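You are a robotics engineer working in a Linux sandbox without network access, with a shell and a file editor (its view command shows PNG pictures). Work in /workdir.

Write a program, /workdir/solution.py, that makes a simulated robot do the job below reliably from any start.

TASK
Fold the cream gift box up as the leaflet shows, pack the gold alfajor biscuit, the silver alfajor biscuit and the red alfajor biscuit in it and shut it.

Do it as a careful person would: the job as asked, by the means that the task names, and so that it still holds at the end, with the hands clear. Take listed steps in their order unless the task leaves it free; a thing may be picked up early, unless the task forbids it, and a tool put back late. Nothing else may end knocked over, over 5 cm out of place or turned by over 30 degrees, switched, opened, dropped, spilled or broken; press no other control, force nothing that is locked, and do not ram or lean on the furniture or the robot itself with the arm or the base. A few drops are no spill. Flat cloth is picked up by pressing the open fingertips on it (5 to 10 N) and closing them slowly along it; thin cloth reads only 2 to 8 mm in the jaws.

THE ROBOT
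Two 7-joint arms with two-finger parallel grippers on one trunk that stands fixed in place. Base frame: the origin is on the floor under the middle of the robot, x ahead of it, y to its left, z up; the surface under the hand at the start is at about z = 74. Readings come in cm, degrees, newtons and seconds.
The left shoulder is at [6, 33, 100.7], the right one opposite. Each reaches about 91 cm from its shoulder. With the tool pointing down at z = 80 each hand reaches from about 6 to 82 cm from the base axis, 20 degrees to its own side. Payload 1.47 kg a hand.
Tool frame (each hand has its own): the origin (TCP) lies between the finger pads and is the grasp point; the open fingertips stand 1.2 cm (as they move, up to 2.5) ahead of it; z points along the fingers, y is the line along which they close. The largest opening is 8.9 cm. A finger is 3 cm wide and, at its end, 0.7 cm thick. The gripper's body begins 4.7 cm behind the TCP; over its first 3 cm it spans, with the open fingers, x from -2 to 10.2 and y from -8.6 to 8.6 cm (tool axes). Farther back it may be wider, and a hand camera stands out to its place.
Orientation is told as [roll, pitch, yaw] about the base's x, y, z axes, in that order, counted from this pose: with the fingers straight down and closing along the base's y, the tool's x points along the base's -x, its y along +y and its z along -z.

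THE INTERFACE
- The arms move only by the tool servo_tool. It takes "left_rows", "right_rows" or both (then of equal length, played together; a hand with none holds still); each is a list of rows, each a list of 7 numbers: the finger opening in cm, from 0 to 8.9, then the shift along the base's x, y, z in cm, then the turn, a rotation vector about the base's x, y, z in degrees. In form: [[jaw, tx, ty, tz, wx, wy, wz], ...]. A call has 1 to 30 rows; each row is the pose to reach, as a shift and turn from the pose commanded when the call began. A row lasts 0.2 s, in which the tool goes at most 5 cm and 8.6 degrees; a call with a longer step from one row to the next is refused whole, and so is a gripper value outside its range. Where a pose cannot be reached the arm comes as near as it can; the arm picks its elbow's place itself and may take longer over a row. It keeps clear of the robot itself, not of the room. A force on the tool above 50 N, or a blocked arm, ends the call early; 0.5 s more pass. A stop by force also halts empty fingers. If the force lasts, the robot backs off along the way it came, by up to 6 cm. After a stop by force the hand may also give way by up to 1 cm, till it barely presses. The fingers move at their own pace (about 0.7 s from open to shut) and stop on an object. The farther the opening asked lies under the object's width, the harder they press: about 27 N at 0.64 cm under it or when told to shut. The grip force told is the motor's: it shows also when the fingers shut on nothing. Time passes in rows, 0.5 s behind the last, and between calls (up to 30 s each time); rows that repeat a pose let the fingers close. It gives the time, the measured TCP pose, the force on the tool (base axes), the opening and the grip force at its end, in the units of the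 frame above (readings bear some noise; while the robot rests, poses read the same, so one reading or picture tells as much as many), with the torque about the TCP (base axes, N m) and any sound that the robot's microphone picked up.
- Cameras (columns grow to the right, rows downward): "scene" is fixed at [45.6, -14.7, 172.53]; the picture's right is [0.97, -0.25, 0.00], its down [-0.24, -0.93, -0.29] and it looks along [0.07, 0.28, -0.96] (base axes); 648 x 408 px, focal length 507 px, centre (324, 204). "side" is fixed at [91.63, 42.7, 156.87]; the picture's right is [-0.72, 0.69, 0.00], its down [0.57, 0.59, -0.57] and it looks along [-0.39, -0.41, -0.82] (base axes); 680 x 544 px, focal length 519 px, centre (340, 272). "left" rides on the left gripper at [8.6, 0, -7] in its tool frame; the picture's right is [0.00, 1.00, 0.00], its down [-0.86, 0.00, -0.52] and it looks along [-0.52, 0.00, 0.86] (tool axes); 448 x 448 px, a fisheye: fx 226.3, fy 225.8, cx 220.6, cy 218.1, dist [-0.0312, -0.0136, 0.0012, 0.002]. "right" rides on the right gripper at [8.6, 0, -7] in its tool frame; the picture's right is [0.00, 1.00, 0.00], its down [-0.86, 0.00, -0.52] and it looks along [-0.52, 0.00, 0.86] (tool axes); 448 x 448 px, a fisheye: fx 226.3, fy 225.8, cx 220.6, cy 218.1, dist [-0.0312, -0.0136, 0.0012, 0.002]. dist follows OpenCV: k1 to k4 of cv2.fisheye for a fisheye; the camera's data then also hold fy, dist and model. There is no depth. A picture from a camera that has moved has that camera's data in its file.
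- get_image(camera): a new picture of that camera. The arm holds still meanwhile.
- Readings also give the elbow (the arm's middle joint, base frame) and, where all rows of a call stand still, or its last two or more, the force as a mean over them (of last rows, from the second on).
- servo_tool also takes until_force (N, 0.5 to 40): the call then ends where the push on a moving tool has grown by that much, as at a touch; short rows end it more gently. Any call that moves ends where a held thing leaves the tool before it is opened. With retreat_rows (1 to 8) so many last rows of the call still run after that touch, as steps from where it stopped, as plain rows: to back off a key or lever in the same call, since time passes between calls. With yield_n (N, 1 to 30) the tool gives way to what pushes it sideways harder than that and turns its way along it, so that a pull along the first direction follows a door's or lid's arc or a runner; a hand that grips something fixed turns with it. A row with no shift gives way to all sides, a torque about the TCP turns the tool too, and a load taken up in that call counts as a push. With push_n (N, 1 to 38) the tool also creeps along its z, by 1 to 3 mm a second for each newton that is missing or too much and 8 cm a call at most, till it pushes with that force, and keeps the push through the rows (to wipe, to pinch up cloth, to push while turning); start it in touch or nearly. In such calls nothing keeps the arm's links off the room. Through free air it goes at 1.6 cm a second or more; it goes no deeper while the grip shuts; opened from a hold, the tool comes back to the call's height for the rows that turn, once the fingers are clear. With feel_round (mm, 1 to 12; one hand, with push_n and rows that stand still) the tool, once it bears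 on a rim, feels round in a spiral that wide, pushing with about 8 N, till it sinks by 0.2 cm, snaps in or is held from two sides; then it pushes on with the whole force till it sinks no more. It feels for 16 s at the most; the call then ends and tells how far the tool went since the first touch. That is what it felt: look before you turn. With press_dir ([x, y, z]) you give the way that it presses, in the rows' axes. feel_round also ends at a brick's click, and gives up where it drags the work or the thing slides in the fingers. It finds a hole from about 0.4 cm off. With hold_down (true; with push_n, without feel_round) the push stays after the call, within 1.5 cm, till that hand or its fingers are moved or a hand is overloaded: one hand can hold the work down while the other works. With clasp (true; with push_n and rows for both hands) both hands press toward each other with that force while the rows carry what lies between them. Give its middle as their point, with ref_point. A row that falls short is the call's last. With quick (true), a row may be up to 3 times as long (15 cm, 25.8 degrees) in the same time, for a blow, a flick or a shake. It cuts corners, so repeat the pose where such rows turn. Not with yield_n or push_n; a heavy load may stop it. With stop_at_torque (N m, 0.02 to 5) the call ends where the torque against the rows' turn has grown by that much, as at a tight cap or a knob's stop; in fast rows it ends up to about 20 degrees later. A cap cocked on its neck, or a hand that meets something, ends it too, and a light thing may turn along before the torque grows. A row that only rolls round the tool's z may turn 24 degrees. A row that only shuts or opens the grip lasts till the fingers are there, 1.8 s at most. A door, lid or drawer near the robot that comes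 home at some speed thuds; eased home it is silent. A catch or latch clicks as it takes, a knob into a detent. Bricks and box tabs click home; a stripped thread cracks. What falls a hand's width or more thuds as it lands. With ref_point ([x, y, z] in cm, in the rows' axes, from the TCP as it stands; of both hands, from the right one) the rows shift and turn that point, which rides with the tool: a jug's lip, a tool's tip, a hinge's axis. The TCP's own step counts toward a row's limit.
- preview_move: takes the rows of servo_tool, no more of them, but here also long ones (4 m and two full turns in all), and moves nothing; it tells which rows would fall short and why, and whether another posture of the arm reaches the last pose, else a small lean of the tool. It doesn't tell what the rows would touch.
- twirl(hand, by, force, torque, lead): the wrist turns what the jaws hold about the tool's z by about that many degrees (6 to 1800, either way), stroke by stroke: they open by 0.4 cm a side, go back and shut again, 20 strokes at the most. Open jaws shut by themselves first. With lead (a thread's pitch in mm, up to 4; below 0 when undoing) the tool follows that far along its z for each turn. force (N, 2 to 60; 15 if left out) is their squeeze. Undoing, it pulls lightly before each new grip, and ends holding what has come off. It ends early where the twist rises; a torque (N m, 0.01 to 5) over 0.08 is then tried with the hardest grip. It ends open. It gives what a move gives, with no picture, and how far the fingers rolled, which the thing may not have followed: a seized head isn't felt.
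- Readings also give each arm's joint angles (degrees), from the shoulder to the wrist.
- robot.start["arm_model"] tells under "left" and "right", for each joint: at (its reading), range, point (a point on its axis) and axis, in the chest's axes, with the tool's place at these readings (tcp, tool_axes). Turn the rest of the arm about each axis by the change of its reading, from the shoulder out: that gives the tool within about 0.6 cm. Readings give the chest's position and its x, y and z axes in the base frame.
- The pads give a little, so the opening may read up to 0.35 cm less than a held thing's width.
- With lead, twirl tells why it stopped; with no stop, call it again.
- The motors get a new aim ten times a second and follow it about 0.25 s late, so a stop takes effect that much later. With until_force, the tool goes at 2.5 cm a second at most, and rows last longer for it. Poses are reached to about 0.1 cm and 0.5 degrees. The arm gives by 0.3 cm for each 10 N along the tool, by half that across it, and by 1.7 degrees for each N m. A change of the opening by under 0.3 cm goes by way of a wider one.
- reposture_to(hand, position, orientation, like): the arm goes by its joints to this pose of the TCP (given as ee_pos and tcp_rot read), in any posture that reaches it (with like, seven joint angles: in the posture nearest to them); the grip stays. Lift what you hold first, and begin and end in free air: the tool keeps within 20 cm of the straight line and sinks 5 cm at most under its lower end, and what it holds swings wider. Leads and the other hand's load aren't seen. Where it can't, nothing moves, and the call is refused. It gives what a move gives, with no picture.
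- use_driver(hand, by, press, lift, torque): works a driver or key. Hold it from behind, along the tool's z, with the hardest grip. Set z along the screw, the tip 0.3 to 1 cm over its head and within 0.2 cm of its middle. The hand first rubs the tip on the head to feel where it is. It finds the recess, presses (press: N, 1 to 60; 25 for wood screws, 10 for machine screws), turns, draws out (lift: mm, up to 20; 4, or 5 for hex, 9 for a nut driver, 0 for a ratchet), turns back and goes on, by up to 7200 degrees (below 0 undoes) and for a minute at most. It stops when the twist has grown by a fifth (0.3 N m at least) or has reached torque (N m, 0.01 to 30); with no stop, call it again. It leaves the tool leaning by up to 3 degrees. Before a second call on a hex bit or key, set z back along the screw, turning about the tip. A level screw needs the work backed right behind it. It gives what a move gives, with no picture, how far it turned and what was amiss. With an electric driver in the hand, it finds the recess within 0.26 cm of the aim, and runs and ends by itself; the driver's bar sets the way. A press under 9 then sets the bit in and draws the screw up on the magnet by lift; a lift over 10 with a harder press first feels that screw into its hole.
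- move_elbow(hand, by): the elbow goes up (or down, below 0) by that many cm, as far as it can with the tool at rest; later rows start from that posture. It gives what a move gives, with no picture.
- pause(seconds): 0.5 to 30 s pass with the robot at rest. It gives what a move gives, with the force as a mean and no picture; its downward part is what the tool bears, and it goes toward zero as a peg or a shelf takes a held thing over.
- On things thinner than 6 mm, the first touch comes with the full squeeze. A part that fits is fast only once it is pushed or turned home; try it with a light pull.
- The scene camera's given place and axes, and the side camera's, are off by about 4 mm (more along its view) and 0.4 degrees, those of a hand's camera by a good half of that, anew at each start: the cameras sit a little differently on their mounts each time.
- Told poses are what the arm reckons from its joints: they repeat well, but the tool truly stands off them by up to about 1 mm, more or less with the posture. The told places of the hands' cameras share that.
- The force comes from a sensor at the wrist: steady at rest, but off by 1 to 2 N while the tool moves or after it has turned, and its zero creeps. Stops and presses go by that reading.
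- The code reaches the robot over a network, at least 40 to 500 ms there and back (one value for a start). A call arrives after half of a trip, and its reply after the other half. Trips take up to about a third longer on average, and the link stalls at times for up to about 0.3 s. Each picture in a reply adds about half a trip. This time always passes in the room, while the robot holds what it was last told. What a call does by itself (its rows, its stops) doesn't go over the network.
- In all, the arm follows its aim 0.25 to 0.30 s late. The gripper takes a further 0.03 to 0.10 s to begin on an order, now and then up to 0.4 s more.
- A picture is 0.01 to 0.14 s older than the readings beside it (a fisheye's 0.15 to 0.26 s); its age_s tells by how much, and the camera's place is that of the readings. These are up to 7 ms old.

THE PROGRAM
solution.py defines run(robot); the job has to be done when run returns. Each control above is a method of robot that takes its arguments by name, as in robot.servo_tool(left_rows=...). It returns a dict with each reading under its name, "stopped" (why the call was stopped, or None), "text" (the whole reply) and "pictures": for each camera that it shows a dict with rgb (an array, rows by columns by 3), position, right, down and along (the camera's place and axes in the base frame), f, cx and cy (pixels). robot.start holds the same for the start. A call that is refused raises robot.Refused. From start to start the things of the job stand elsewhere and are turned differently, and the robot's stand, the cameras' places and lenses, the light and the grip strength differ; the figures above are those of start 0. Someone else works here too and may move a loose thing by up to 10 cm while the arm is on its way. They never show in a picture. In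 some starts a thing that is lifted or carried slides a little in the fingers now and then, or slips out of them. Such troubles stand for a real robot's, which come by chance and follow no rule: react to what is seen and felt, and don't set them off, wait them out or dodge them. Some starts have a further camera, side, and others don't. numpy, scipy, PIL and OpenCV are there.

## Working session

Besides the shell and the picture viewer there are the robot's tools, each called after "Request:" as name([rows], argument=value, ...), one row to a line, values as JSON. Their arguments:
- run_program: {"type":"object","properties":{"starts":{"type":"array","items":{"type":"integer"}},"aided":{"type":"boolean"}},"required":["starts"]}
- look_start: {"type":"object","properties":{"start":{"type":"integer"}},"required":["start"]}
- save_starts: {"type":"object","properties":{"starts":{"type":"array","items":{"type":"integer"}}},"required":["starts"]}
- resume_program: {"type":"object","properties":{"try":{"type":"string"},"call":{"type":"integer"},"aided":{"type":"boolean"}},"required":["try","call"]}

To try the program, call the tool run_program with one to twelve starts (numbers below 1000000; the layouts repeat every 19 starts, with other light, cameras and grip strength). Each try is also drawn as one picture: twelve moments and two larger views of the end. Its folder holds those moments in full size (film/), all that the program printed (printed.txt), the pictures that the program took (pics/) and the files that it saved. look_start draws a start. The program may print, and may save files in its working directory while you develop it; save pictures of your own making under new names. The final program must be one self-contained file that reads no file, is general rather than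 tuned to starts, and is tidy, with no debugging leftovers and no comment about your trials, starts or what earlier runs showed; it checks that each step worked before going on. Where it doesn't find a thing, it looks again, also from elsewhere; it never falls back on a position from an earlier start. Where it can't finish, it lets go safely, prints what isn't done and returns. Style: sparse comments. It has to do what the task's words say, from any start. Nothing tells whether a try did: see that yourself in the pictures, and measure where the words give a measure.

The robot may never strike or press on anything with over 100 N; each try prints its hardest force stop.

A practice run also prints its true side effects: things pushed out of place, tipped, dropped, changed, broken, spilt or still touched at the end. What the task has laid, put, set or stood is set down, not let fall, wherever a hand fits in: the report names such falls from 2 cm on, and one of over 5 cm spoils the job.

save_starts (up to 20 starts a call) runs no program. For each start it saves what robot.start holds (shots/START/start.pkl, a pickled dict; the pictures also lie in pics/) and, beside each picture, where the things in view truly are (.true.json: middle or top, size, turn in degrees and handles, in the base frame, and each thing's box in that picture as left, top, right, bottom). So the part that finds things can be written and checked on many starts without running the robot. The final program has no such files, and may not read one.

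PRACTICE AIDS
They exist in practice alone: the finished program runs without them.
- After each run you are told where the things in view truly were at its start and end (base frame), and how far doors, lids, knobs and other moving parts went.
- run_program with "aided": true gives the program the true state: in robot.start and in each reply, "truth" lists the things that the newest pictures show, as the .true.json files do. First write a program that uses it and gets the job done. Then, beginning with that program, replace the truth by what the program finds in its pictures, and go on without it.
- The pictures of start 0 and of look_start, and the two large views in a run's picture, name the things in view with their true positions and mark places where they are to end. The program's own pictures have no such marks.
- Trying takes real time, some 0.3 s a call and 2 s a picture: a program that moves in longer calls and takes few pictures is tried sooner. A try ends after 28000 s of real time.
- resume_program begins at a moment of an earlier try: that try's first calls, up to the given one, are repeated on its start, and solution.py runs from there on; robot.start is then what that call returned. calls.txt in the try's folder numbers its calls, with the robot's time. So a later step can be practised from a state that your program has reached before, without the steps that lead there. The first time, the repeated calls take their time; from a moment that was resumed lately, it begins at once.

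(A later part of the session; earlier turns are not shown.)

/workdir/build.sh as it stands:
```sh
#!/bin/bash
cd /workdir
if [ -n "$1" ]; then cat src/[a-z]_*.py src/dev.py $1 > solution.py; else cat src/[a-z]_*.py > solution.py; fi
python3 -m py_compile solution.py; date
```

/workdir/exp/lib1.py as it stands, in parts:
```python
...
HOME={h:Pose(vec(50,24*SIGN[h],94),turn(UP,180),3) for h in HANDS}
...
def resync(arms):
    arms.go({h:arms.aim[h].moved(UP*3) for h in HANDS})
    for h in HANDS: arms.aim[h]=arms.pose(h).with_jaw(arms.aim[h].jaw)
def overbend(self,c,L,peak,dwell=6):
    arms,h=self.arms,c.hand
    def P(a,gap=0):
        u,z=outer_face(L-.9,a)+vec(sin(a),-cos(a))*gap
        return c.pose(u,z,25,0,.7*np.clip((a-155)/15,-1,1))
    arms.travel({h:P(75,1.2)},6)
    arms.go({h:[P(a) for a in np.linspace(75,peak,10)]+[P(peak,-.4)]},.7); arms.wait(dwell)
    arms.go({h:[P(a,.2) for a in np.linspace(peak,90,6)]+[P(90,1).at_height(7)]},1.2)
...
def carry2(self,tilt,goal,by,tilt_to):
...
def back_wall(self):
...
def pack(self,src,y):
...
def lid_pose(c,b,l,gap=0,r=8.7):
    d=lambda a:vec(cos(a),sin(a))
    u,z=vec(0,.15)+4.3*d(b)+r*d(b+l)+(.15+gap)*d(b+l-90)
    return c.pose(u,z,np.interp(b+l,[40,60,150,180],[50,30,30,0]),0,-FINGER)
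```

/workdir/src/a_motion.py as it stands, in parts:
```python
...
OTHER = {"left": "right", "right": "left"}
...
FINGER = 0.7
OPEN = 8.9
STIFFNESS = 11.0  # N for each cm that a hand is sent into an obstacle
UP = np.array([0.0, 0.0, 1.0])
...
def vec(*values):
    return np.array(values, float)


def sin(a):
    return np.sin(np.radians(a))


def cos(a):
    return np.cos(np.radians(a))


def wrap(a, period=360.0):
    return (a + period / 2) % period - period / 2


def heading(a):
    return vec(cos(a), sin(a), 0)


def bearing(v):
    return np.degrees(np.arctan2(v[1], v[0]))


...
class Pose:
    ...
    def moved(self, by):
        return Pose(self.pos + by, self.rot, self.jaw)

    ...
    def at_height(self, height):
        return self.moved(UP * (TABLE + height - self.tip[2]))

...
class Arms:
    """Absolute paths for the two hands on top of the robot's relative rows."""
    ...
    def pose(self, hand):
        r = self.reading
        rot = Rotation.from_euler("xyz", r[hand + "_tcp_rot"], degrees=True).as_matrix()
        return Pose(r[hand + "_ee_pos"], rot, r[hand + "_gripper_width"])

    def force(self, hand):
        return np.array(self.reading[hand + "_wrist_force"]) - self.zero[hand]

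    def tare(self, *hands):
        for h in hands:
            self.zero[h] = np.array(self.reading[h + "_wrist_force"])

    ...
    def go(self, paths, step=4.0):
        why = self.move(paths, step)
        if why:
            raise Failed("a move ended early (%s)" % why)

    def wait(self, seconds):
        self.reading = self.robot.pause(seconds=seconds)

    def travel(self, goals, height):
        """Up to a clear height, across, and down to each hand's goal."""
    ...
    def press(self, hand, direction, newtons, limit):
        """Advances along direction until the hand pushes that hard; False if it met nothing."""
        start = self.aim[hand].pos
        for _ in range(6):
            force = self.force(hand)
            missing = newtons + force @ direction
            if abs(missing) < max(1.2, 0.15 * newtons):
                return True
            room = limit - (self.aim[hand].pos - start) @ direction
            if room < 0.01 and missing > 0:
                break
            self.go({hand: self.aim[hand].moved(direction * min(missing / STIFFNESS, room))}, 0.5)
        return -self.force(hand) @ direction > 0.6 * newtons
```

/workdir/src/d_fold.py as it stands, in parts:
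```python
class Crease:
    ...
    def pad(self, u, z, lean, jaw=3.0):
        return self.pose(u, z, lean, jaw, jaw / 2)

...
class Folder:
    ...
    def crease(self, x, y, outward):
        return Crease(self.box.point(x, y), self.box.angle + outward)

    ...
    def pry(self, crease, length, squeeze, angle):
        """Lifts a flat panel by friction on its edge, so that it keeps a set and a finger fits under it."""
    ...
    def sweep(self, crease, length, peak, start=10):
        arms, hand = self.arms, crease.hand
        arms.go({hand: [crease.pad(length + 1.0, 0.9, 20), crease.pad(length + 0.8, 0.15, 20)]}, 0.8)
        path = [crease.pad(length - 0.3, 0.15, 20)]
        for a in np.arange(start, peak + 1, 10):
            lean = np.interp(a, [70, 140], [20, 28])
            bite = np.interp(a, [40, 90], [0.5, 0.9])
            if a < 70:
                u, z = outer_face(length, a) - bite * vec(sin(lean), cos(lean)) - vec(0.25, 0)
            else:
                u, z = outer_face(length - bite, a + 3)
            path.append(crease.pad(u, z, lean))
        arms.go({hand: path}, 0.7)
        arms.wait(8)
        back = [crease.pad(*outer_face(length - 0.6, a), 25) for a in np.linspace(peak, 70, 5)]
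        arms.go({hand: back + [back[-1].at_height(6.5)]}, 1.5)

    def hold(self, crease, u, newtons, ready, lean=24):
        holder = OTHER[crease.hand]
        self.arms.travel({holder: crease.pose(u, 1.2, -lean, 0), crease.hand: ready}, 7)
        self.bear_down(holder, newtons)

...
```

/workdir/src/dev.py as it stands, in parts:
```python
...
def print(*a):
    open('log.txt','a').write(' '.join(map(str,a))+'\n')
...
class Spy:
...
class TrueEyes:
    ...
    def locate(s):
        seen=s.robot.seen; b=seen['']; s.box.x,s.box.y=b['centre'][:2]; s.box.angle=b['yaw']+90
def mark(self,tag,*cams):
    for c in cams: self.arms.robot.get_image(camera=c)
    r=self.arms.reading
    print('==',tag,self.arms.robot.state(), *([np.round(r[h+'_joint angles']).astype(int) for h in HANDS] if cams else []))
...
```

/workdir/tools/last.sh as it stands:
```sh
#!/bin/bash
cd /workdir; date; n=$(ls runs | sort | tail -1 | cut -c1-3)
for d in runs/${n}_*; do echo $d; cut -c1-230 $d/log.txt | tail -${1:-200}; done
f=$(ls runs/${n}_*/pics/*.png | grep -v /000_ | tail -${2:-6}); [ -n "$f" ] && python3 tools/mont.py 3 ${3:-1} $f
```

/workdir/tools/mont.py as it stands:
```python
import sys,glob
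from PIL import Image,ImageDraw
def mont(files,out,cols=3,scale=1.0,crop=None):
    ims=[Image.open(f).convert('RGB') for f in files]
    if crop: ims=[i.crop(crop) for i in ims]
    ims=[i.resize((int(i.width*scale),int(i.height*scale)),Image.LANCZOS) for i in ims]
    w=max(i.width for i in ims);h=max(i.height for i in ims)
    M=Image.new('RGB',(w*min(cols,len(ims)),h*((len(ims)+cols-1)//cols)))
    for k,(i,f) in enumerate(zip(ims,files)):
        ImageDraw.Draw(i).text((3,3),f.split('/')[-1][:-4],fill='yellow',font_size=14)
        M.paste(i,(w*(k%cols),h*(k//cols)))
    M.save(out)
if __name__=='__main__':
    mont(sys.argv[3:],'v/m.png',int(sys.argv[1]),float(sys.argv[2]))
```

View /workdir/v/m.png

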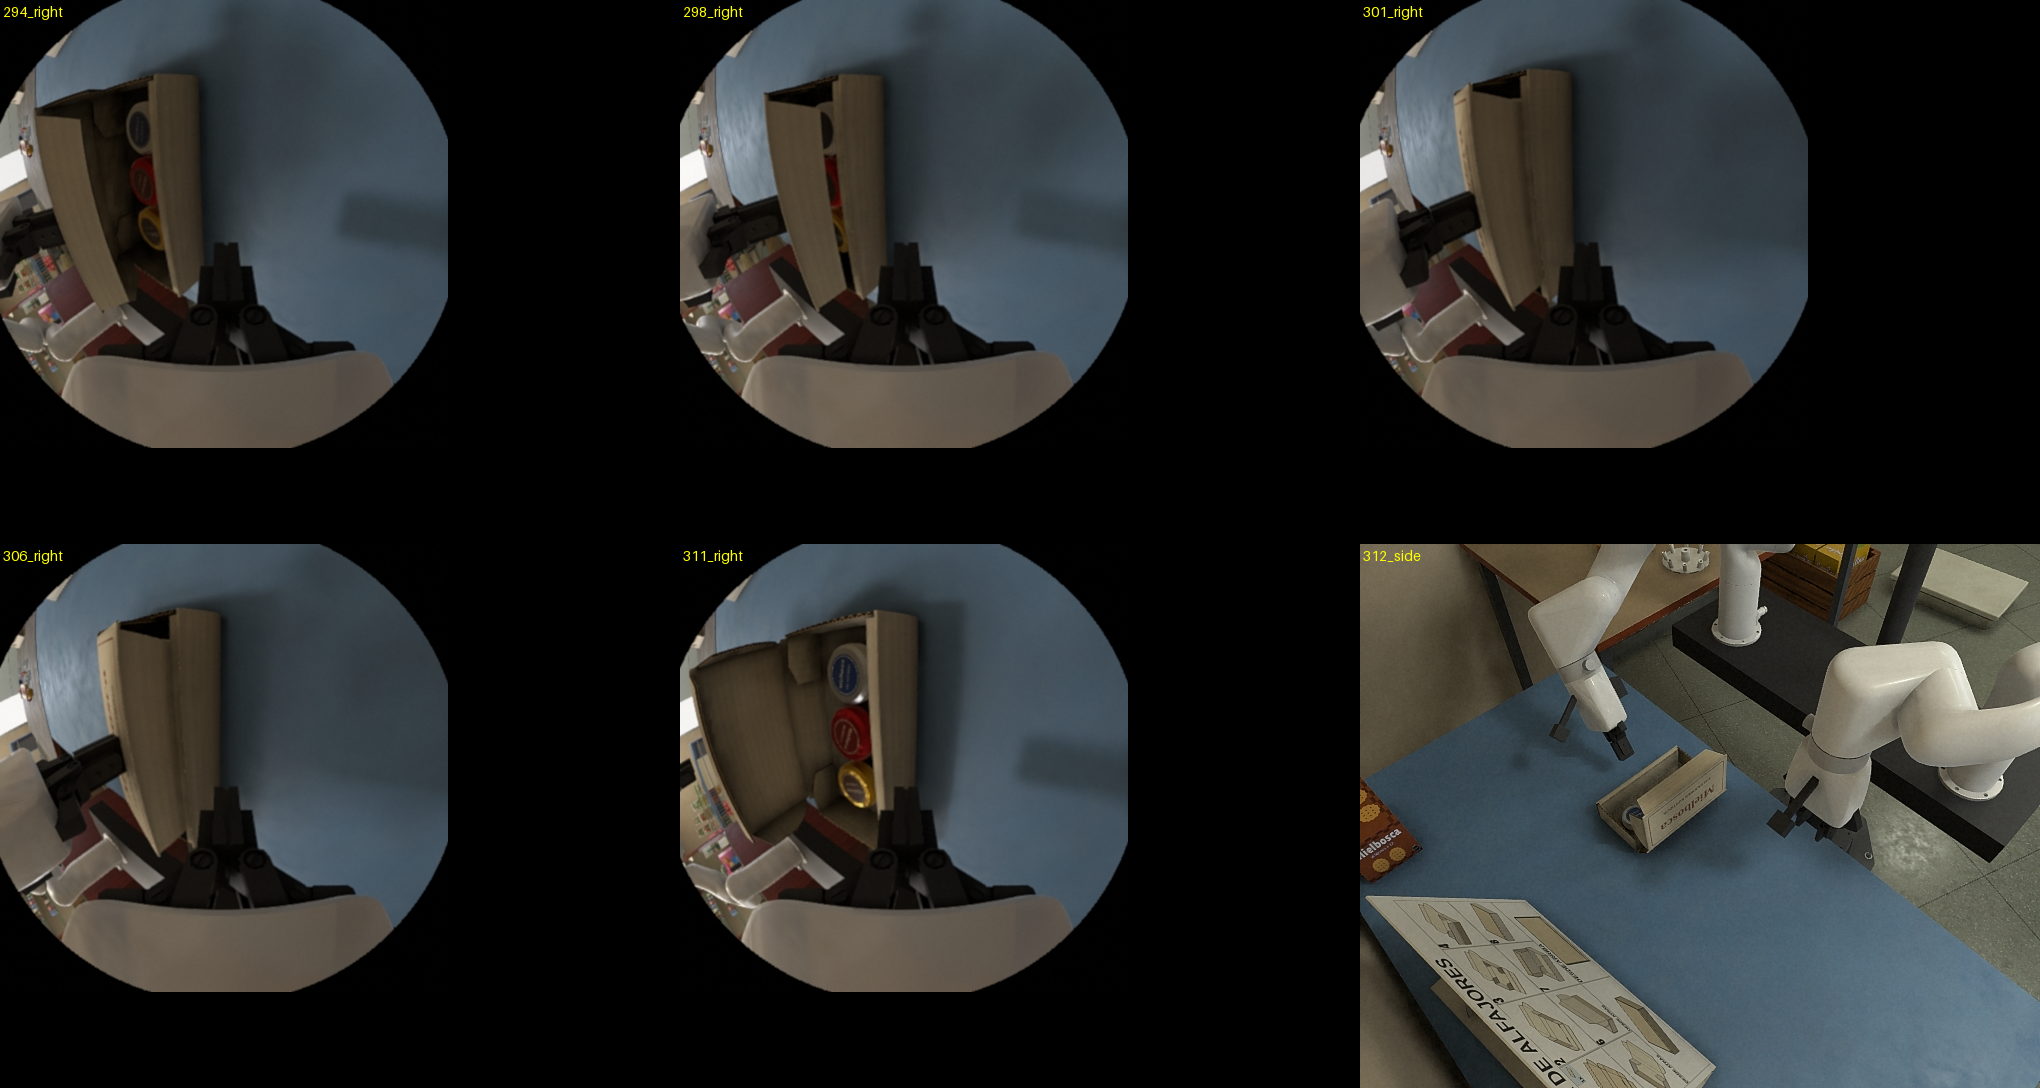

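```bash
cd /workdir; cat exp/lib1.py > exp/e19.py; cat >> exp/e19.py <<'E'
def run(robot):
    robot=Spy(robot); arms=Arms(robot); eyes=TrueEyes(robot); f=Folder(arms,eyes); box=eyes.box
    c=f.crease(5.65,0,0); h=c.hand; g=OTHER[h]
    LP=lambda b,l:lid_pose(c,b,l,r=np.interp(l,[20,60],[8.7,7]))
    arms.travel({g:c.pose(-10.6,5.4,-35,0,-FINGER),h:lid_pose(c,35,0).moved(c.out*3)},15)
    arms.tare(g); arms.go({g:c.pose(-10.6,3.6,-35,0,-FINGER)},.4); arms.press(g,-UP,14,1.5)
    arms.go({h:[LP(b,0) for b in range(35,91,5)]},1.2)
    arms.go({h:[LP(90,l) for l in range(0,46,5)]},.8); arms.wait(3)
    T=lambda u,z=6.1:c.pose(u,z,-55,0)
    arms.go({g:[c.pose(-10.6,5.4,-35,0,-FINGER),c.pose(-14,6,-35,0,-FINGER),T(-14)]},1)
    arms.go({h:[LP(90,l) for l in (55,65)]},.5); f.mark('before','right')
    arms.go({g:T(-9.6)},.5); f.mark('tuck','right')
    arms.go({h:LP(88,78)},.4)
    arms.go({h:LP(88,84),g:T(-10.4)},.4); f.mark('in','right')
    arms.go({g:T(-18,7)},2)
    for b,l in ((90,86),(91,90),(92,95)):
        if arms.force(h)[2]<15: arms.go({h:LP(b,l)},.4)
    arms.wait(6); f.mark('pressed','right')
    arms.go({h:arms.aim[h].at_height(9)},.5)
    arms.travel({h:HOME[h]},17); arms.wait(5); f.mark('end','right','side')
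E
./build.sh exp/e19.py
```

```text
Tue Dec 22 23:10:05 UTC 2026
```

Request:
resume_program(try="024_start0", call=229, aided=true)

```text
start 0: the program ran to its end; ended at 709 s after 28 calls; force stops 0; side effects: none; picture: runs/026_start0/film.png
truly, at the start (base frame, cm): cream gift box middle [57.4, 5.3, 74.1], turned -94.0 degrees; alfajor biscuit middle [76.2, 24.5, 74.9], turned 19.0 degrees; cream gift box inside top [57.5, 5.3, 74.3], turned -94.0 degrees; alfajor biscuit middle [53.8, -16.1, 74.9], turned -102.0 degrees; alfajor biscuit middle [45.9, 28.4, 74.9], turned 66.0 degrees; cream gift box right front ear middle [48.4, -6.3, 74.1], turned to -0.0 degrees (shut 90.0, open 0.0); cream gift box left front ear middle [50.3, 18.2, 74.1], turned to -0.0 degrees (shut 90.0, open 0.0); cream gift box right side middle [56.4, -7.0, 74.1], turned to 0.0 degrees (shut 90.0, open 0.0); cream gift box left side middle [58.3, 17.6, 74.1], turned to 0.0 degrees (shut 90.0, open 0.0); cream gift box wall top middle [47.1, 6.1, 74.1], turned to -0.0 degrees (shut 90.0, open 0.0); cream gift box inner wall middle [44.7, 6.3, 74.1], turned to -0.0 degrees (shut 90.0, open 0.0); cream gift box front wall middle [49.6, 5.9, 74.1], turned to -0.0 degrees (shut 90.0, open 0.0); cream gift box right back ear middle [64.1, -7.5, 74.1], turned to 0.0 degrees (shut 90.0, open 0.0); cream gift box left back ear middle [66.1, 17.0, 74.1], turned to 0.0 degrees (shut 90.0, open 0.0); cream gift box back wall middle [65.2, 4.7, 74.1], turned to -0.0 degrees (shut 90.0, open 0.0); cream gift box right lid wing middle [71.8, -7.1, 74.1], turned to 0.0 degrees (shut 90.0, open 0.0)
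truly, at the end (base frame, cm): cream gift box middle [56.3, -2.4, 74.1], turned 0.0 degrees; alfajor biscuit middle [50.5, -2.0, 75.2], turned 110.0 degrees; cream gift box inside top [56.3, -2.2, 74.3], turned 0.0 degrees; alfajor biscuit middle [62.0, -2.4, 75.2], turned -12.0 degrees; alfajor biscuit middle [56.4, -1.9, 75.2], turned 155.0 degrees; cream gift box wall top middle [56.3, -7.7, 78.5], turned to 90.0 degrees (shut 90.0, open 0.0); cream gift box front wall middle [56.3, -8.1, 76.3], turned to 89.3 degrees (shut 90.0, open 0.0); cream gift box inner wall middle [56.3, -7.4, 76.3], turned to 89.0 degrees (shut 90.0, open 0.0); cream gift box left front ear middle [48.8, -7.7, 76.3], turned to 89.5 degrees (shut 90.0, open 0.0); cream gift box lid flap middle [56.2, 1.3, 86.7], turned to 96.1 degrees (shut 90.0, open 0.0); cream gift box left side middle [46.1, -2.4, 76.3], turned to 89.6 degrees (shut 90.0, open 0.0); cream gift box right side middle [66.4, -2.4, 76.3], turned to 89.6 degrees (shut 90.0, open 0.0); cream gift box lid middle [56.2, 4.4, 82.5], turned to 55.3 degrees (shut 90.0, open 0.0); cream gift box left lid wing middle [46.4, 2.9, 82.2], turned to 85.4 degrees (shut 90.0, open 0.0); cream gift box left back ear middle [48.5, 3.0, 76.3], turned to 87.9 degrees (shut 90.0, open 0.0); cream gift box right lid wing middle [66.0, 2.9, 82.2], turned to 86.2 degrees (shut 90.0, open 0.0)
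truly, parts that move: cream gift box right front ear turns from 90 (shut) to 0 (open) degrees: -0 at the start, -0 to -0 on the way, -0 at the end; cream gift box left front ear turns from 90 (shut) to 0 (open) degrees: -0 at the start, -0 to 89.5 on the way, 89.5 at the end; cream gift box right side turns from 90 (shut) to 0 (open) degrees: 0 at the start, 0 to 89.6 on the way, 89.6 at the end; cream gift box left side turns from 90 (shut) to 0 (open) degrees: 0 at the start, 0 to 89.6 on the way, 89.6 at the end; cream gift box wall top turns from 90 (shut) to 0 (open) degrees: -0 at the start, -0 to 90 on the way, 90 at the end; cream gift box inner wall turns from 90 (shut) to 0 (open) degrees: -0 at the start, -0 to 89.3 on the way, 89 at the end; cream gift box front wall turns from 90 (shut) to 0 (open) degrees: -0 at the start, -0 to 89.4 on the way, 89.3 at the end; cream gift box right back ear turns from 90 (shut) to 0 (open) degrees: 0 at the start, 0 to 90.1 on the way, 89 at the end
```

```bash
cd /workdir && tools/last.sh 80 6 .75
```

```text
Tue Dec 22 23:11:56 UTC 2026
runs/026_start0
1 645s __init__ Fl(1 1 0) Fr(-1 -1 -1) box[56.1, -1.8, 74.1] 90/0 BW=41 FW=89 IW=89 LBE=87 LFE=90 LLW=85 LS=90 LF=96 RLW=86 WT=90
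2 649s run L(56.1 18.0 6.94 w0.0) R(56.1 -6.2 5.76 w0.0) Fr(-2 0 -1) RS=89
3 651s run R(56.2 -6.0 4.58 w0.0) Fr(-4 0 8)
4 652s press R(56.2 -6.0 4.52 w0.0) Fr(-7 -0 16)
5 653s press R(56.2 -6.0 4.52 w0.0) Fr(-4 1 10)
6 655s press R(56.2 -6.0 4.51 w0.0) Fr(-6 0 14)
7 660s run L(56.1 4.6 12.78 w0.0) Fl(1 2 0) Fr(-7 -1 14) box[56.2, -1.8, 74.2] 90/1 BW=86 L=6
8 663s run L(56.1 -0.9 9.63 w0.0) Fl(1 1 3) Fr(-6 0 14) box[56.2, -1.8, 74.1] 90/0 BW=91 L=44
9 667s wait Fl(2 2 2) Fr(-5 0 14)
10 670s run Fl(1 2 2) R(56.1 -10.2 6.14 w0.0) Fr(-2 1 -1) box[56.2, -2.1, 74.1] 90/0 LBE=90 L=42 RBE=90
11 672s run L(56.2 -1.8 7.31 w0.0) Fl(1 1 3) Fr(-2 0 -1) box[56.1, -2.3, 74.1] 90/0 LLW=87 L=62 RLW=87
== before  box[56.1, -2.3, 74.1] 90/0 BW=91 FW=89 IW=89 LBE=90 LFE=90 LLW=87 L=62 LF=96 RBE=90 RLW=87 WT=90 [ 160  -43 -125  107  -20   35   39] [ 25  32 -23 115  79  69 -50]
13 676s run Fl(0 2 3) R(56.1 -5.8 6.05 w0.0) Fr(-2 -1 -2) box[56.2, -2.3, 74.1] 90/0 BW=90 LF=124
== tuck  box[56.2, -2.3, 74.1] 90/0 BW=90 FW=89 IW=89 LBE=90 LFE=90 LLW=87 L=62 LF=124 RBE=90 RLW=87 WT=90 [ 160  -43 -125  107  -20   35   38] [ 30  32 -23 114  83  66 -48]
15 678s run L(56.3 -2.0 6.73 w0.0) Fl(-2 6 12) Fr(-1 -5 -7) BW=91 L=68 LF=128
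16 680s run L(56.3 -2.2 6.02 w0.0) Fl(-0 5 10) R(56.1 -6.8 5.89 w0.0) Fr(-2 -4 -5) box[56.3, -2.3, 74.1] 90/0 L=75 LF=117
== in  box[56.3, -2.3, 74.1] 90/0 BW=91 FW=89 IW=89 LBE=90 LFE=90 LLW=87 L=76 LF=116 RBE=90 RLW=87 WT=90 [ 174  -45 -131   95  -34   52   53] [ 29  32 -23 114  82  66 -48]
18 682s run Fl(1 2 2) R(56.0 -14.2 7.07 w0.0) Fr(-2 1 -1) box[56.3, -2.2, 74.1] 90/0 L=81 LF=97
19 684s run L(56.1 -2.5 5.09 w0.0) Fl(-0 2 2) Fr(-2 0 -1) box[56.2, -2.4, 74.1] 90/0 L=85 LF=96
20 685s run L(56.2 -2.6 4.51 w0.0) Fl(0 1 2) Fr(-2 1 -1) BW=90 LLW=88 L=91
21 687s run L(56.1 -2.6 4.21 w0.0) Fl(-1 4 9) Fr(-2 1 -1) BW=91 L=93 RLW=88
22 694s wait Fl(-1 3 9) Fr(-2 0 -1) box[56.3, -2.4, 74.1] 90/0
== pressed  box[56.3, -2.4, 74.1] 90/0 BW=91 FW=89 IW=89 LBE=90 LFE=90 LLW=88 L=93 LF=96 RBE=90 RLW=88 WT=90 [ 176  -55 -124   87  -49   65   62] [ 23  31 -26 115  76  73 -51]
24 698s run L(56.2 -2.6 8.98 w0.0) Fl(1 1 0) Fr(-2 0 -1) BW=82 LBE=89 LLW=87 L=66 RBE=89 RLW=87
25 701s run L(50.0 23.9 17.44 w3.0) Fl(1 1 0) Fr(-2 0 -1) LBE=88 LLW=85 LS=90 L=55 RLW=86 RS=90
26 707s wait Fl(1 1 0) Fr(-2 0 -1)
== end  box[56.3, -2.4, 74.1] 90/0 FW=89 IW=89 LBE=88 LFE=90 LLW=85 LS=90 L=55 LF=96 RLW=86 RS=90 WT=90 [104 -32 -82 122 -35  67  38] [ 23  31 -26 115  76  73 -51]
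```

View /workdir/v/m.png

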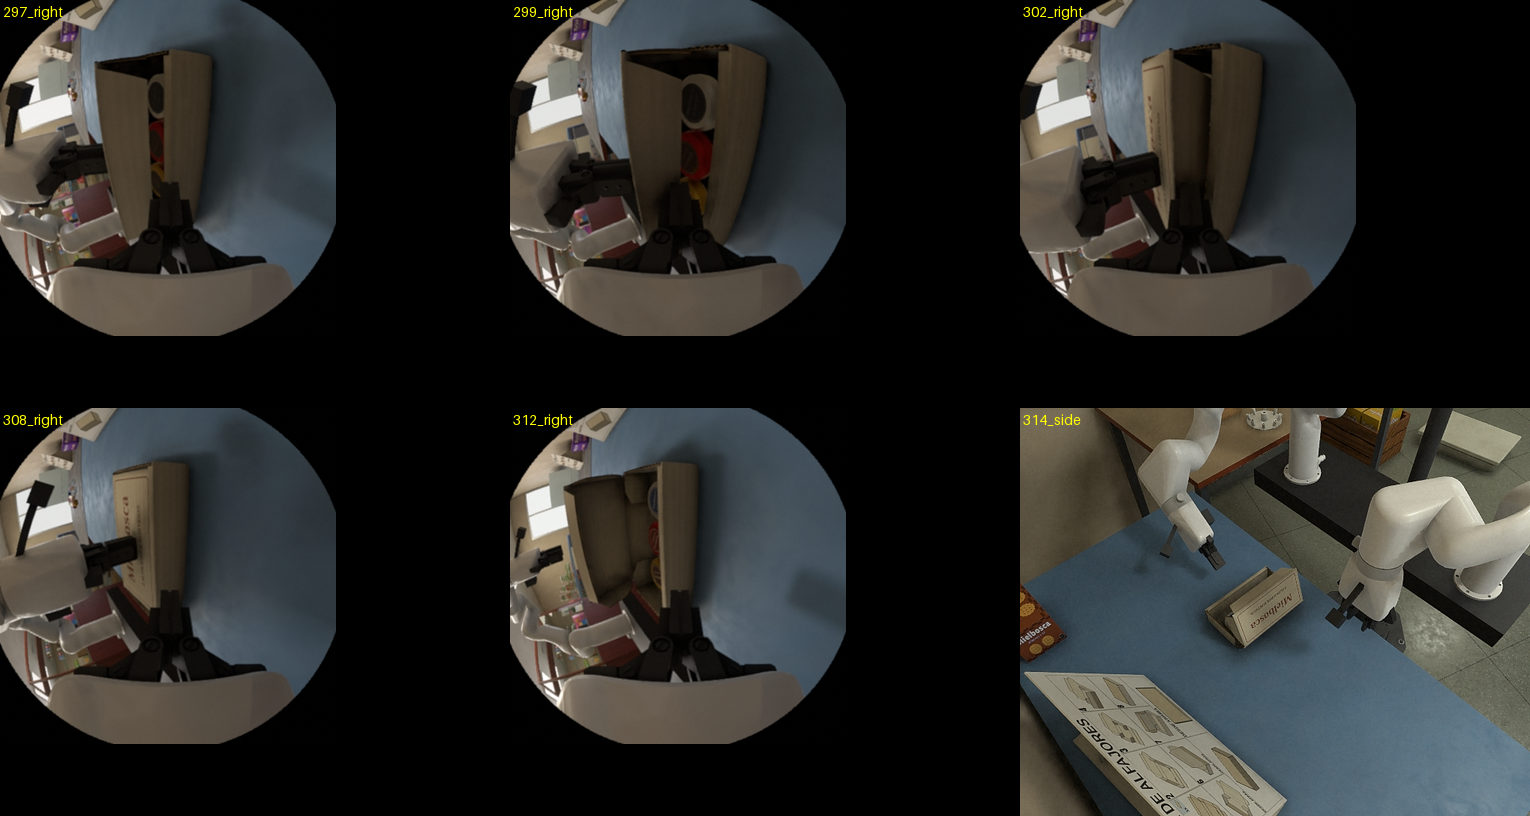

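```bash
cd /workdir
python3 - <<'E'
s=open('src/dev.py').read()
s=s.replace("s.box.x,s.box.y=b['centre'][:2]; s.box.angle=b['yaw']+90","s.box.angle=wrap(b['yaw']+90); s.box.tilt=b['tilt']; s.box.x,s.box.y=(vec(*b['centre'])+heading(s.box.angle)*5.65*(cos(b['tilt'])-1))[:2]")
open('src/dev.py','w').write(s)
s=open('src/d_fold.py').read()
s=s.replace("def hold(self, crease, u, newtons, ready, lean=24):","def hold(self, crease, u, newtons, ready, lean=24, height=7):").replace("crease.hand: ready}, 7)","crease.hand: ready}, height)")
s=s.replace("np.linspace(peak, 70, 5)","np.linspace(peak, peak / 2, 5)")
open('src/d_fold.py','w').write(s)
s=open('src/a_motion.py').read()
s=s.replace("STIFFNESS = 11.0","STIFFNESS = 14.0").replace("min(missing / STIFFNESS, room)","min(0.8 * missing / STIFFNESS, room)")
open('src/a_motion.py','w').write(s)
E
cat >> exp/lib1.py <<'E'
def on_lid(l,a,n=.15):
    d=lambda a:vec(cos(a),sin(a))
    return vec(0,4.45)+a*d(90+l)+n*d(l)
def on_flap(l,F,s=2.3): return on_lid(l,10.3+s*cos(F)+.15*sin(F),-s*sin(F)+.15*cos(F))
def span(c,A,B):
    w=np.linalg.norm(A-B); return c.pose(*B,-bearing(A-B),w,-w/2)
def settle(arms,goals,n=2):
    for _ in range(n):
        err={h:g.pos-arms.pose(h).pos for h,g in goals.items()}
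        if max(np.linalg.norm(e) for e in err.values())<.1: break
        arms.go({h:arms.aim[h].moved(e) for h,e in err.items()},.5)
def shut(f):
    arms=f.arms
    c=f.crease(5.65,0,0); h=c.hand; g=OTHER[h]
    LP=lambda b,l,gap=0:lid_pose(c,b,l,gap,r=np.interp(l,[10,50],[8.7,6]))
    arms.travel({g:c.pose(-10.6,5.4,-35,0,-FINGER),h:lid_pose(c,35,0).moved(c.out*3)},17)
    arms.tare(g,h); arms.go({g:c.pose(-10.6,3.4,-35,0,-FINGER)},.4); arms.press(g,-UP,14,1.5)
    arms.go({h:[LP(b,0) for b in range(35,91,5)]},1.2)
    arms.go({h:[LP(90,l) for l in range(0,56,5)]},.8); arms.wait(4)
    B=lambda l,F,s=2.3:c.pose(*on_flap(l,F,s),-35,3,-1.5)
    arms.go({g:[c.pose(-10.6,5.4,-35,0,-FINGER),c.pose(-16,6,-35,0,-FINGER),c.pose(-16,11,-35,3,-1.5),B(55,25)]},1.5); f.mark('before','right')
    arms.go({g:[B(55,F) for F in (40,55,70)]},.4)
    stop=c.pose(.15,3.8,25,0,-FINGER)
    arms.go({h:[LP(90,55,1),c.pose(2,7,25,0,-FINGER),stop.moved(c.out*1.5),stop]},1); f.mark('handed','right')
    S=lambda l:span(c,on_lid(l,8.0,.3),on_flap(l,105))
    arms.go({g:[B(57,85),S(60)]},.4)
    settle(arms,{g:S(60),h:stop}); f.mark('bent','right')
    off=arms.aim[g].pos-S(60).pos
    arms.go({g:[S(l).moved(off) for l in (65,70,75)]},.4); f.mark('in')
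    A=on_lid(77,8.0)
    arms.go({g:[span(c,A,vec(-11,5.4)),span(c,A,vec(-12.8,5.3))],h:stop},.2); f.mark('freed','right')
    for l in (84,90,96):
        A=on_lid(l,8.0); arms.go({g:span(c,A,A+vec(-5,-1.5))},.3)
    arms.wait(6); f.mark('pressed','right')
    arms.go({g:arms.aim[g].at_height(9)},.5); arms.go({h:stop.moved(c.out*3)},1)
    arms.travel(HOME,17); arms.wait(10); arms.wait(20); f.mark('end','right','side')
E
cat exp/lib1.py > exp/e20.py; cat >> exp/e20.py <<'E'
def run(robot):
    robot=Spy(robot); arms=Arms(robot); resync(arms); eyes=TrueEyes(robot); f=Folder(arms,eyes); box=eyes.box
    f.back_wall(); arms.travel(HOME,15); eyes.locate()
    c=f.crease(20.25,0,0); L=3.45
    f.hold(c,-7,32,c.pad(L+1,1,7),28,15)
    print(f.pry(c,L,14,40))
    f.sweep(c,L,100); arms.travel(HOME,15); f.mark('flap')
    eyes.locate(); f.carry2(box.tilt,(54,2),-box.angle,box.tilt)
    for s in (1,-1):
        eyes.locate(); c=f.crease(16.2,9.7*s,90*s); L=3.55
        f.hold(c,-9,20,c.pad(L+1,1,7),24,15 if s>0 else 7)
        print(f.pry(c,L,10,38))
        f.sweep(c,L,150); f.overbend(c,L,152,4)
    arms.travel(HOME,15); eyes.locate()
    f.carry2(box.tilt,(58,2),-box.angle,0); eyes.locate(); f.mark('down')
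    f.pack((55,-32),-5.7); f.pack((45.9,28.4),0); f.pack((76.2,24.5),5.7)
    eyes.locate(); f.carry2(0,(56,7),90-wrap(box.angle),0)
    arms.travel(HOME,17); f.mark('packed'); eyes.locate()
    shut(f)
E
./build.sh exp/e20.py
```

```text
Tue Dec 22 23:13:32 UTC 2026
```

Request:
resume_program(try="022_start0", call=124, aided=true)

```text
start 0: the program ran to its end; ended at 728 s after 123 calls; force stops 0; side effects: none; picture: runs/027_start0/film.png
truly, at the start (base frame, cm): cream gift box middle [57.4, 5.3, 74.1], turned -94.0 degrees; alfajor biscuit middle [76.2, 24.5, 74.9], turned 19.0 degrees; cream gift box inside top [57.5, 5.3, 74.3], turned -94.0 degrees; alfajor biscuit middle [53.8, -16.1, 74.9], turned -102.0 degrees; alfajor biscuit middle [45.9, 28.4, 74.9], turned 66.0 degrees; cream gift box right front ear middle [48.4, -6.3, 74.1], turned to -0.0 degrees (shut 90.0, open 0.0); cream gift box left front ear middle [50.3, 18.2, 74.1], turned to -0.0 degrees (shut 90.0, open 0.0); cream gift box right side middle [56.4, -7.0, 74.1], turned to 0.0 degrees (shut 90.0, open 0.0); cream gift box left side middle [58.3, 17.6, 74.1], turned to 0.0 degrees (shut 90.0, open 0.0); cream gift box wall top middle [47.1, 6.1, 74.1], turned to -0.0 degrees (shut 90.0, open 0.0); cream gift box inner wall middle [44.7, 6.3, 74.1], turned to -0.0 degrees (shut 90.0, open 0.0); cream gift box front wall middle [49.6, 5.9, 74.1], turned to -0.0 degrees (shut 90.0, open 0.0); cream gift box right back ear middle [64.1, -7.5, 74.1], turned to 0.0 degrees (shut 90.0, open 0.0); cream gift box left back ear middle [66.1, 17.0, 74.1], turned to 0.0 degrees (shut 90.0, open 0.0); cream gift box back wall middle [65.2, 4.7, 74.1], turned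 to -0.0 degrees (shut 90.0, open 0.0); cream gift box right lid wing middle [71.8, -7.1, 74.1], turned to 0.0 degrees (shut 90.0, open 0.0)
truly, at the end (base frame, cm): cream gift box middle [56.2, 0.5, 74.1], turned 0.0 degrees; alfajor biscuit middle [50.4, 0.7, 75.2], turned 110.0 degrees; cream gift box inside top [56.2, 0.6, 74.3], turned 0.0 degrees; alfajor biscuit middle [62.0, 0.1, 75.2], turned -12.0 degrees; alfajor biscuit middle [56.3, 0.5, 75.2], turned 154.0 degrees; cream gift box lid flap middle [56.2, 5.4, 89.1], turned to -2.8 degrees (shut 90.0, open 0.0); cream gift box lid middle [56.2, 7.3, 82.5], turned to 55.0 degrees (shut 90.0, open 0.0); cream gift box left lid wing middle [46.6, 5.8, 82.3], turned to 92.7 degrees (shut 90.0, open 0.0); cream gift box back wall middle [56.2, 7.5, 75.8], turned to 51.6 degrees (shut 90.0, open 0.0); cream gift box left back ear middle [48.5, 5.9, 76.3], turned to 87.9 degrees (shut 90.0, open 0.0); cream gift box wall top middle [56.2, -4.9, 78.4], turned to 91.6 degrees (shut 90.0, open 0.0); cream gift box front wall middle [56.2, -5.2, 76.3], turned to 89.3 degrees (shut 90.0, open 0.0); cream gift box right lid wing middle [65.8, 5.7, 82.3], turned to 94.3 degrees (shut 90.0, open 0.0); cream gift box inner wall middle [56.2, -4.5, 76.3], turned to 87.5 degrees (shut 90.0, open 0.0); cream gift box right back ear middle [63.9, 5.9, 76.3], turned to 86.5 degrees (shut 90.0, open 0.0); cream gift box right front ear middle [63.6, -4.9, 76.3], turned to 89.5 degrees (shut 90.0, open 0.0)
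truly, parts that move: cream gift box right front ear turns from 90 (shut) to 0 (open) degrees: -0 at the start, -0 to 90 on the way, 89.5 at the end; cream gift box left front ear turns from 90 (shut) to 0 (open) degrees: -0 at the start, -0 to -0 on the way, -0 at the end; cream gift box right side turns from 90 (shut) to 0 (open) degrees: 0 at the start, 0 to 89.7 on the way, 89.3 at the end; cream gift box left side turns from 90 (shut) to 0 (open) degrees: 0 at the start, 0 to 89.8 on the way, 89.7 at the end; cream gift box wall top turns from 90 (shut) to 0 (open) degrees: -0 at the start, -0 to 93.7 on the way, 91.6 at the end; cream gift box inner wall turns from 90 (shut) to 0 (open) degrees: -0 at the start, -0 to 87.5 on the way, 87.5 at the end; cream gift box front wall turns from 90 (shut) to 0 (open) degrees: -0 at the start, -0 to 90.6 on the way, 89.3 at the end; cream gift box right back ear turns from 90 (shut) to 0 (open) degrees: 0 at the start, 0 to 90 on the way, 86.5 at the end
```

```bash
cd /workdir && grep -E '^==|!|True|False' runs/027*/log.txt | head -12 | cut -c1-200; tools/last.sh 38 6 .75
```

```text
== up  box[56.9, 3.3, 80.2] 91/88 BW=83 FW=89 IW=87 LBE=89 LS=90 L=5 RBE=89 RFE=90 RS=90 WT=92 [ 41  42 -33 111  89  66 -49] [ 47  29 -23 103  54  49 -10]
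True
== flap  box[57.0, -0.8, 78.0] 91/42 BW=42 FW=89 IW=87 LBE=87 LS=90 LF=53 RFE=90 WT=92
True
True
== down  box[52.4, 2.0, 74.1] 0/0 BW=41 FW=89 IW=88 LBE=87 LLW=93 LS=90 LF=53 RBE=85 RFE=90 WT=92
== packed  box[56.1, 1.4, 74.1] 90/0 BW=41 FW=89 IW=88 LBE=87 LLW=93 LS=90 LF=53 RBE=85 RLW=95 WT=92
== before  box[56.2, 1.4, 74.1] 90/0 BW=88 FW=89 IW=87 LBE=89 LLW=93 LS=90 L=56 LF=-2 RBE=89 RLW=95 WT=92 [ 148  -43 -120  114  -14   32   28] [ 48  23 -30 110  60  53 -20]
== handed  box[56.2, 1.3, 74.1] 90/0 BW=90 FW=89 IW=87 LBE=90 LLW=93 L=51 RBE=90 RFE=90 RLW=95 WT=92 [ 147  -43 -124  116  -19   31   28] [ 47  25 -29 111  62  52 -21]
== bent  box[56.2, 1.2, 74.1] 90/0 BW=90 FW=89 IW=87 LBE=90 LLW=93 L=57 RBE=90 RFE=90 RLW=95 WT=92 [ 147  -43 -124  117  -19   31   28] [ 53  29 -31 107  52  48 -10]
== in  box[56.2, 1.0, 74.1] 90/0 BW=91 FW=89 IW=87 LBE=90 LLW=93 L=71 RBE=90 RFE=90 RLW=95 WT=92
== freed  box[56.2, 0.7, 74.1] 90/0 BW=90 FW=89 IW=87 LBE=90 LLW=93 L=73 LF=-13 RBE=90 RFE=90 RLW=95 WT=92 [ 147  -43 -124  117  -19   31   28] [ 58  33 -36 105  41  49   0]
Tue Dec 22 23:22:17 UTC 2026
runs/027_start0
87 602s pack L(52.7 7.8 0.78 w4.9) Fr(-1 -0 -1) BW=41 FW=89 LS=90
88 605s pack L(52.4 24.0 12.16 w6.2) Fr(-1 -0 -1) RLW=95
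89 610s carry2 L(52.4 12.2 7.59 w3.4) Fl(1 1 1) R(49.9 -24.0 17.58 w3.0) Fr(-1 -0 -1) LF=53
90 612s carry2 L(52.4 12.2 2.59 w0.3) Fl(1 1 1) Fr(-1 -0 -1)
91 618s carry2 L(45.9 1.4 2.57 w0.3) Fr(-1 -0 -1) box[56.1, 1.4, 74.1] 90/0
92 620s carry2 L(45.9 1.4 7.61 w2.5) Fr(-1 -0 -1)
93 625s run L(50.0 24.0 17.67 w3.0) Fl(1 1 0) R(50.0 -24.0 17.58 w3.0) Fr(-2 -0 -1) RLW=95
== packed  box[56.1, 1.4, 74.1] 90/0 BW=41 FW=89 IW=88 LBE=87 LLW=93 LS=90 LF=53 RBE=85 RLW=95 WT=92
94 629s shut L(56.1 21.2 7.08 w0.0) R(56.0 -3.0 5.80 w0.0) Fr(-2 -0 -1) RFE=90 RS=89
95 631s shut R(56.2 -2.9 4.53 w0.0) Fr(-5 -1 11)
96 632s press R(56.2 -2.9 4.53 w0.0) Fr(-7 -1 13)
97 637s shut L(56.1 7.8 12.95 w0.0) Fl(0 2 0) Fr(-6 -1 12) box[56.1, 1.4, 74.2] 90/0 BW=86 IW=87 L=6
98 641s shut L(56.2 2.7 8.32 w0.0) Fl(0 2 9) Fr(-5 -1 12) box[56.2, 1.4, 74.1] 90/0 BW=91 LBE=90 L=49 LF=-8 RBE=90
99 646s wait Fl(1 2 9) Fr(-4 -1 11) LF=-10
100 651s shut Fl(1 1 2) R(56.1 -2.4 11.82 w3.0) Fr(-2 0 -1) BW=88 LBE=89 LS=90 L=56 LF=-2 RBE=89
== before  box[56.2, 1.4, 74.1] 90/0 BW=88 FW=89 IW=87 LBE=89 LLW=93 LS=90 L=56 LF=-2 RBE=89 RLW=95 WT=92 [ 148  -43 -120  114  -14   32   28] [ 48  23 -30 110  60  53 -20]
102 654s shut Fl(1 1 2) R(56.1 -2.1 10.06 w3.0) Fr(-2 0 -1) BW=89 LBE=90 L=55 RBE=90 RFE=90
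103 657s shut L(56.1 7.9 3.64 w0.0) Fl(1 1 1) Fr(-2 1 -1) box[56.2, 1.3, 74.1] 90/0 BW=90 L=51
== handed  box[56.2, 1.3, 74.1] 90/0 BW=90 FW=89 IW=87 LBE=90 LLW=93 L=51 RBE=90 RFE=90 RLW=95 WT=92 [ 147  -43 -124  116  -19   31   28] [ 47  25 -29 111  62  52 -21]
105 661s shut Fl(1 1 0) R(56.1 -1.2 8.19 w3.2) Fr(-2 1 0) box[56.2, 1.3, 74.2] 90/0 BW=91 L=56
106 662s settle L(56.2 7.8 3.53 w0.0) Fl(1 1 0) R(56.1 -1.3 8.05 w3.2) box[56.2, 1.2, 74.1] 90/0 L=57
107 664s settle L(56.1 7.8 3.55 w0.0) R(56.0 -1.1 8.07 w3.2) Fr(-2 0 0) BW=90
== bent  box[56.2, 1.2, 74.1] 90/0 BW=90 FW=89 IW=87 LBE=90 LLW=93 L=57 RBE=90 RFE=90 RLW=95 WT=92 [ 147  -43 -124  117  -19   31   28] [ 53  29 -31 107  52  48 -10]
109 668s shut Fl(1 1 1) R(56.1 -1.8 5.86 w3.2) Fr(-1 1 2) box[56.2, 1.0, 74.1] 90/0 BW=91 L=71
== in  box[56.2, 1.0, 74.1] 90/0 BW=91 FW=89 IW=87 LBE=90 LLW=93 L=71 RBE=90 RFE=90 RLW=95 WT=92
110 670s shut L(56.1 7.9 3.64 w0.0) R(56.1 -3.3 6.01 w5.2) Fr(-2 -1 2) box[56.2, 0.7, 74.1] 90/0 BW=90 L=73 LF=-13
== freed  box[56.2, 0.7, 74.1] 90/0 BW=90 FW=89 IW=87 LBE=90 LLW=93 L=73 LF=-13 RBE=90 RFE=90 RLW=95 WT=92 [ 147  -43 -124  117  -19   31   28] [ 58  33 -36 105  41  49   0]
112 673s shut R(56.1 -3.4 4.84 w5.2) Fr(-2 -1 2) L=81 LF=-18
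113 675s shut R(56.1 -3.5 4.00 w5.2) Fr(-2 -0 2) L=88 LF=-27
114 676s shut Fl(1 1 1) R(56.1 -3.3 3.67 w5.2) Fr(-5 -1 10) BW=88 LBE=89 L=92 LF=-28 RBE=89
115 684s wait Fr(-4 -0 9) box[56.3, 0.7, 74.1] 90/0 BW=87 L=93 LF=-27
== pressed  box[56.3, 0.7, 74.1] 90/0 BW=87 FW=89 IW=87 LBE=89 LLW=93 L=93 LF=-27 RBE=89 RFE=90 RLW=95 WT=92 [ 147  -43 -124  117  -19   31   28] [ 55  34 -33 107  49  46  -8]
117 688s shut R(56.1 -3.5 9.04 w5.1) Fr(-2 0 -1) box[56.2, 0.5, 74.1] 90/0 BW=81 L=64 LF=-5 RLW=94
118 690s shut L(56.0 10.8 3.63 w0.0) Fr(-2 0 -0) L=65
119 694s shut L(50.0 24.0 17.67 w3.0) Fl(1 1 0) R(50.0 -24.0 17.51 w3.0) Fr(-1 -0 -1) BW=52 IW=88 LBE=88 L=55 LF=-3 RBE=86
120 705s wait Fr(-1 -0 -1)
121 726s wait Fr(-1 -0 -1)
== end  box[56.2, 0.5, 74.1] 90/0 BW=52 FW=89 IW=88 LBE=88 LLW=93 L=55 LF=-3 RBE=86 RFE=90 RLW=94 WT=92 [ 92 -11 -77 123 -12  60  21] [ 62  -3 -50 124  -3  58  14]
```

View /workdir/v/m.png

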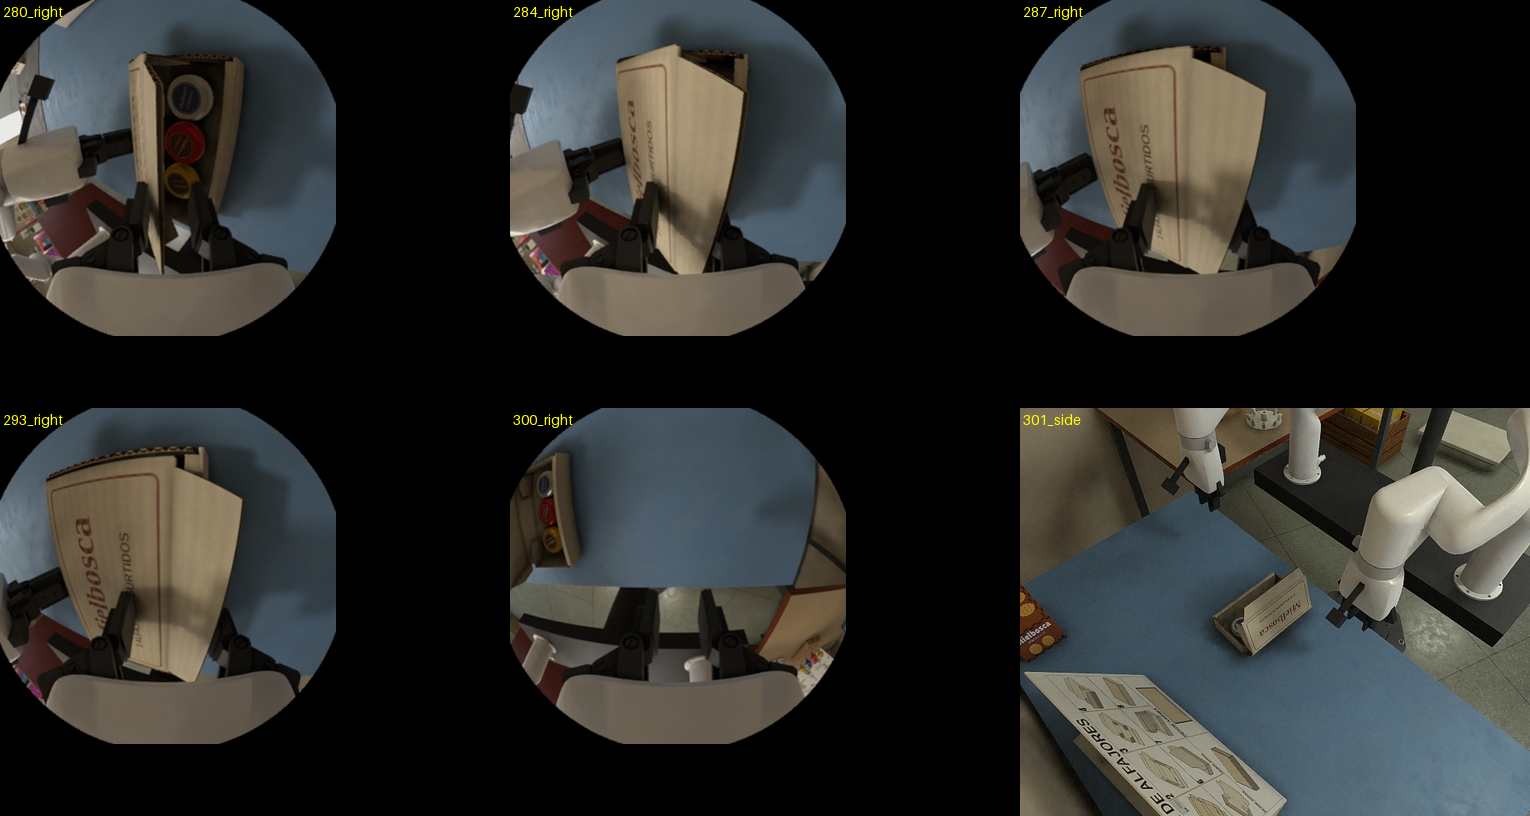

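```bash
cd /workdir; grep -E '^21[6-8] ' runs/027_start0/calls.txt
python3 - <<'E'
s=open('exp/lib1.py').read()
i=s.index('def shut'); t=s[i:]
t=t.replace("-35,0,-FINGER","-55,0,-FINGER").replace("range(0,56,5)","range(0,51,5)").replace("B(55,25)","B(50,25)").replace("c.pose(-16,11,-35,3,-1.5)","c.pose(-17,12,-35,3,-1.5)").replace("[B(55,F) for F in (40,55,70)]","[B(50,40),B(50,55),B(52,70)]").replace("LP(90,55,1)","LP(90,50,1)")
open('exp/lib1.py','w').write(s[:i]+t)
E
cat exp/lib1.py > exp/e21.py; cat >> exp/e21.py <<'E'
def run(robot):
    robot=Spy(robot); arms=Arms(robot); eyes=TrueEyes(robot); f=Folder(arms,eyes); box=eyes.box
    shut(f)
E
./build.sh exp/e21.py
```

```text
216 620.0 s servo_tool
217 625.1 s servo_tool
218 629.0 s servo_tool
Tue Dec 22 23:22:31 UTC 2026
```

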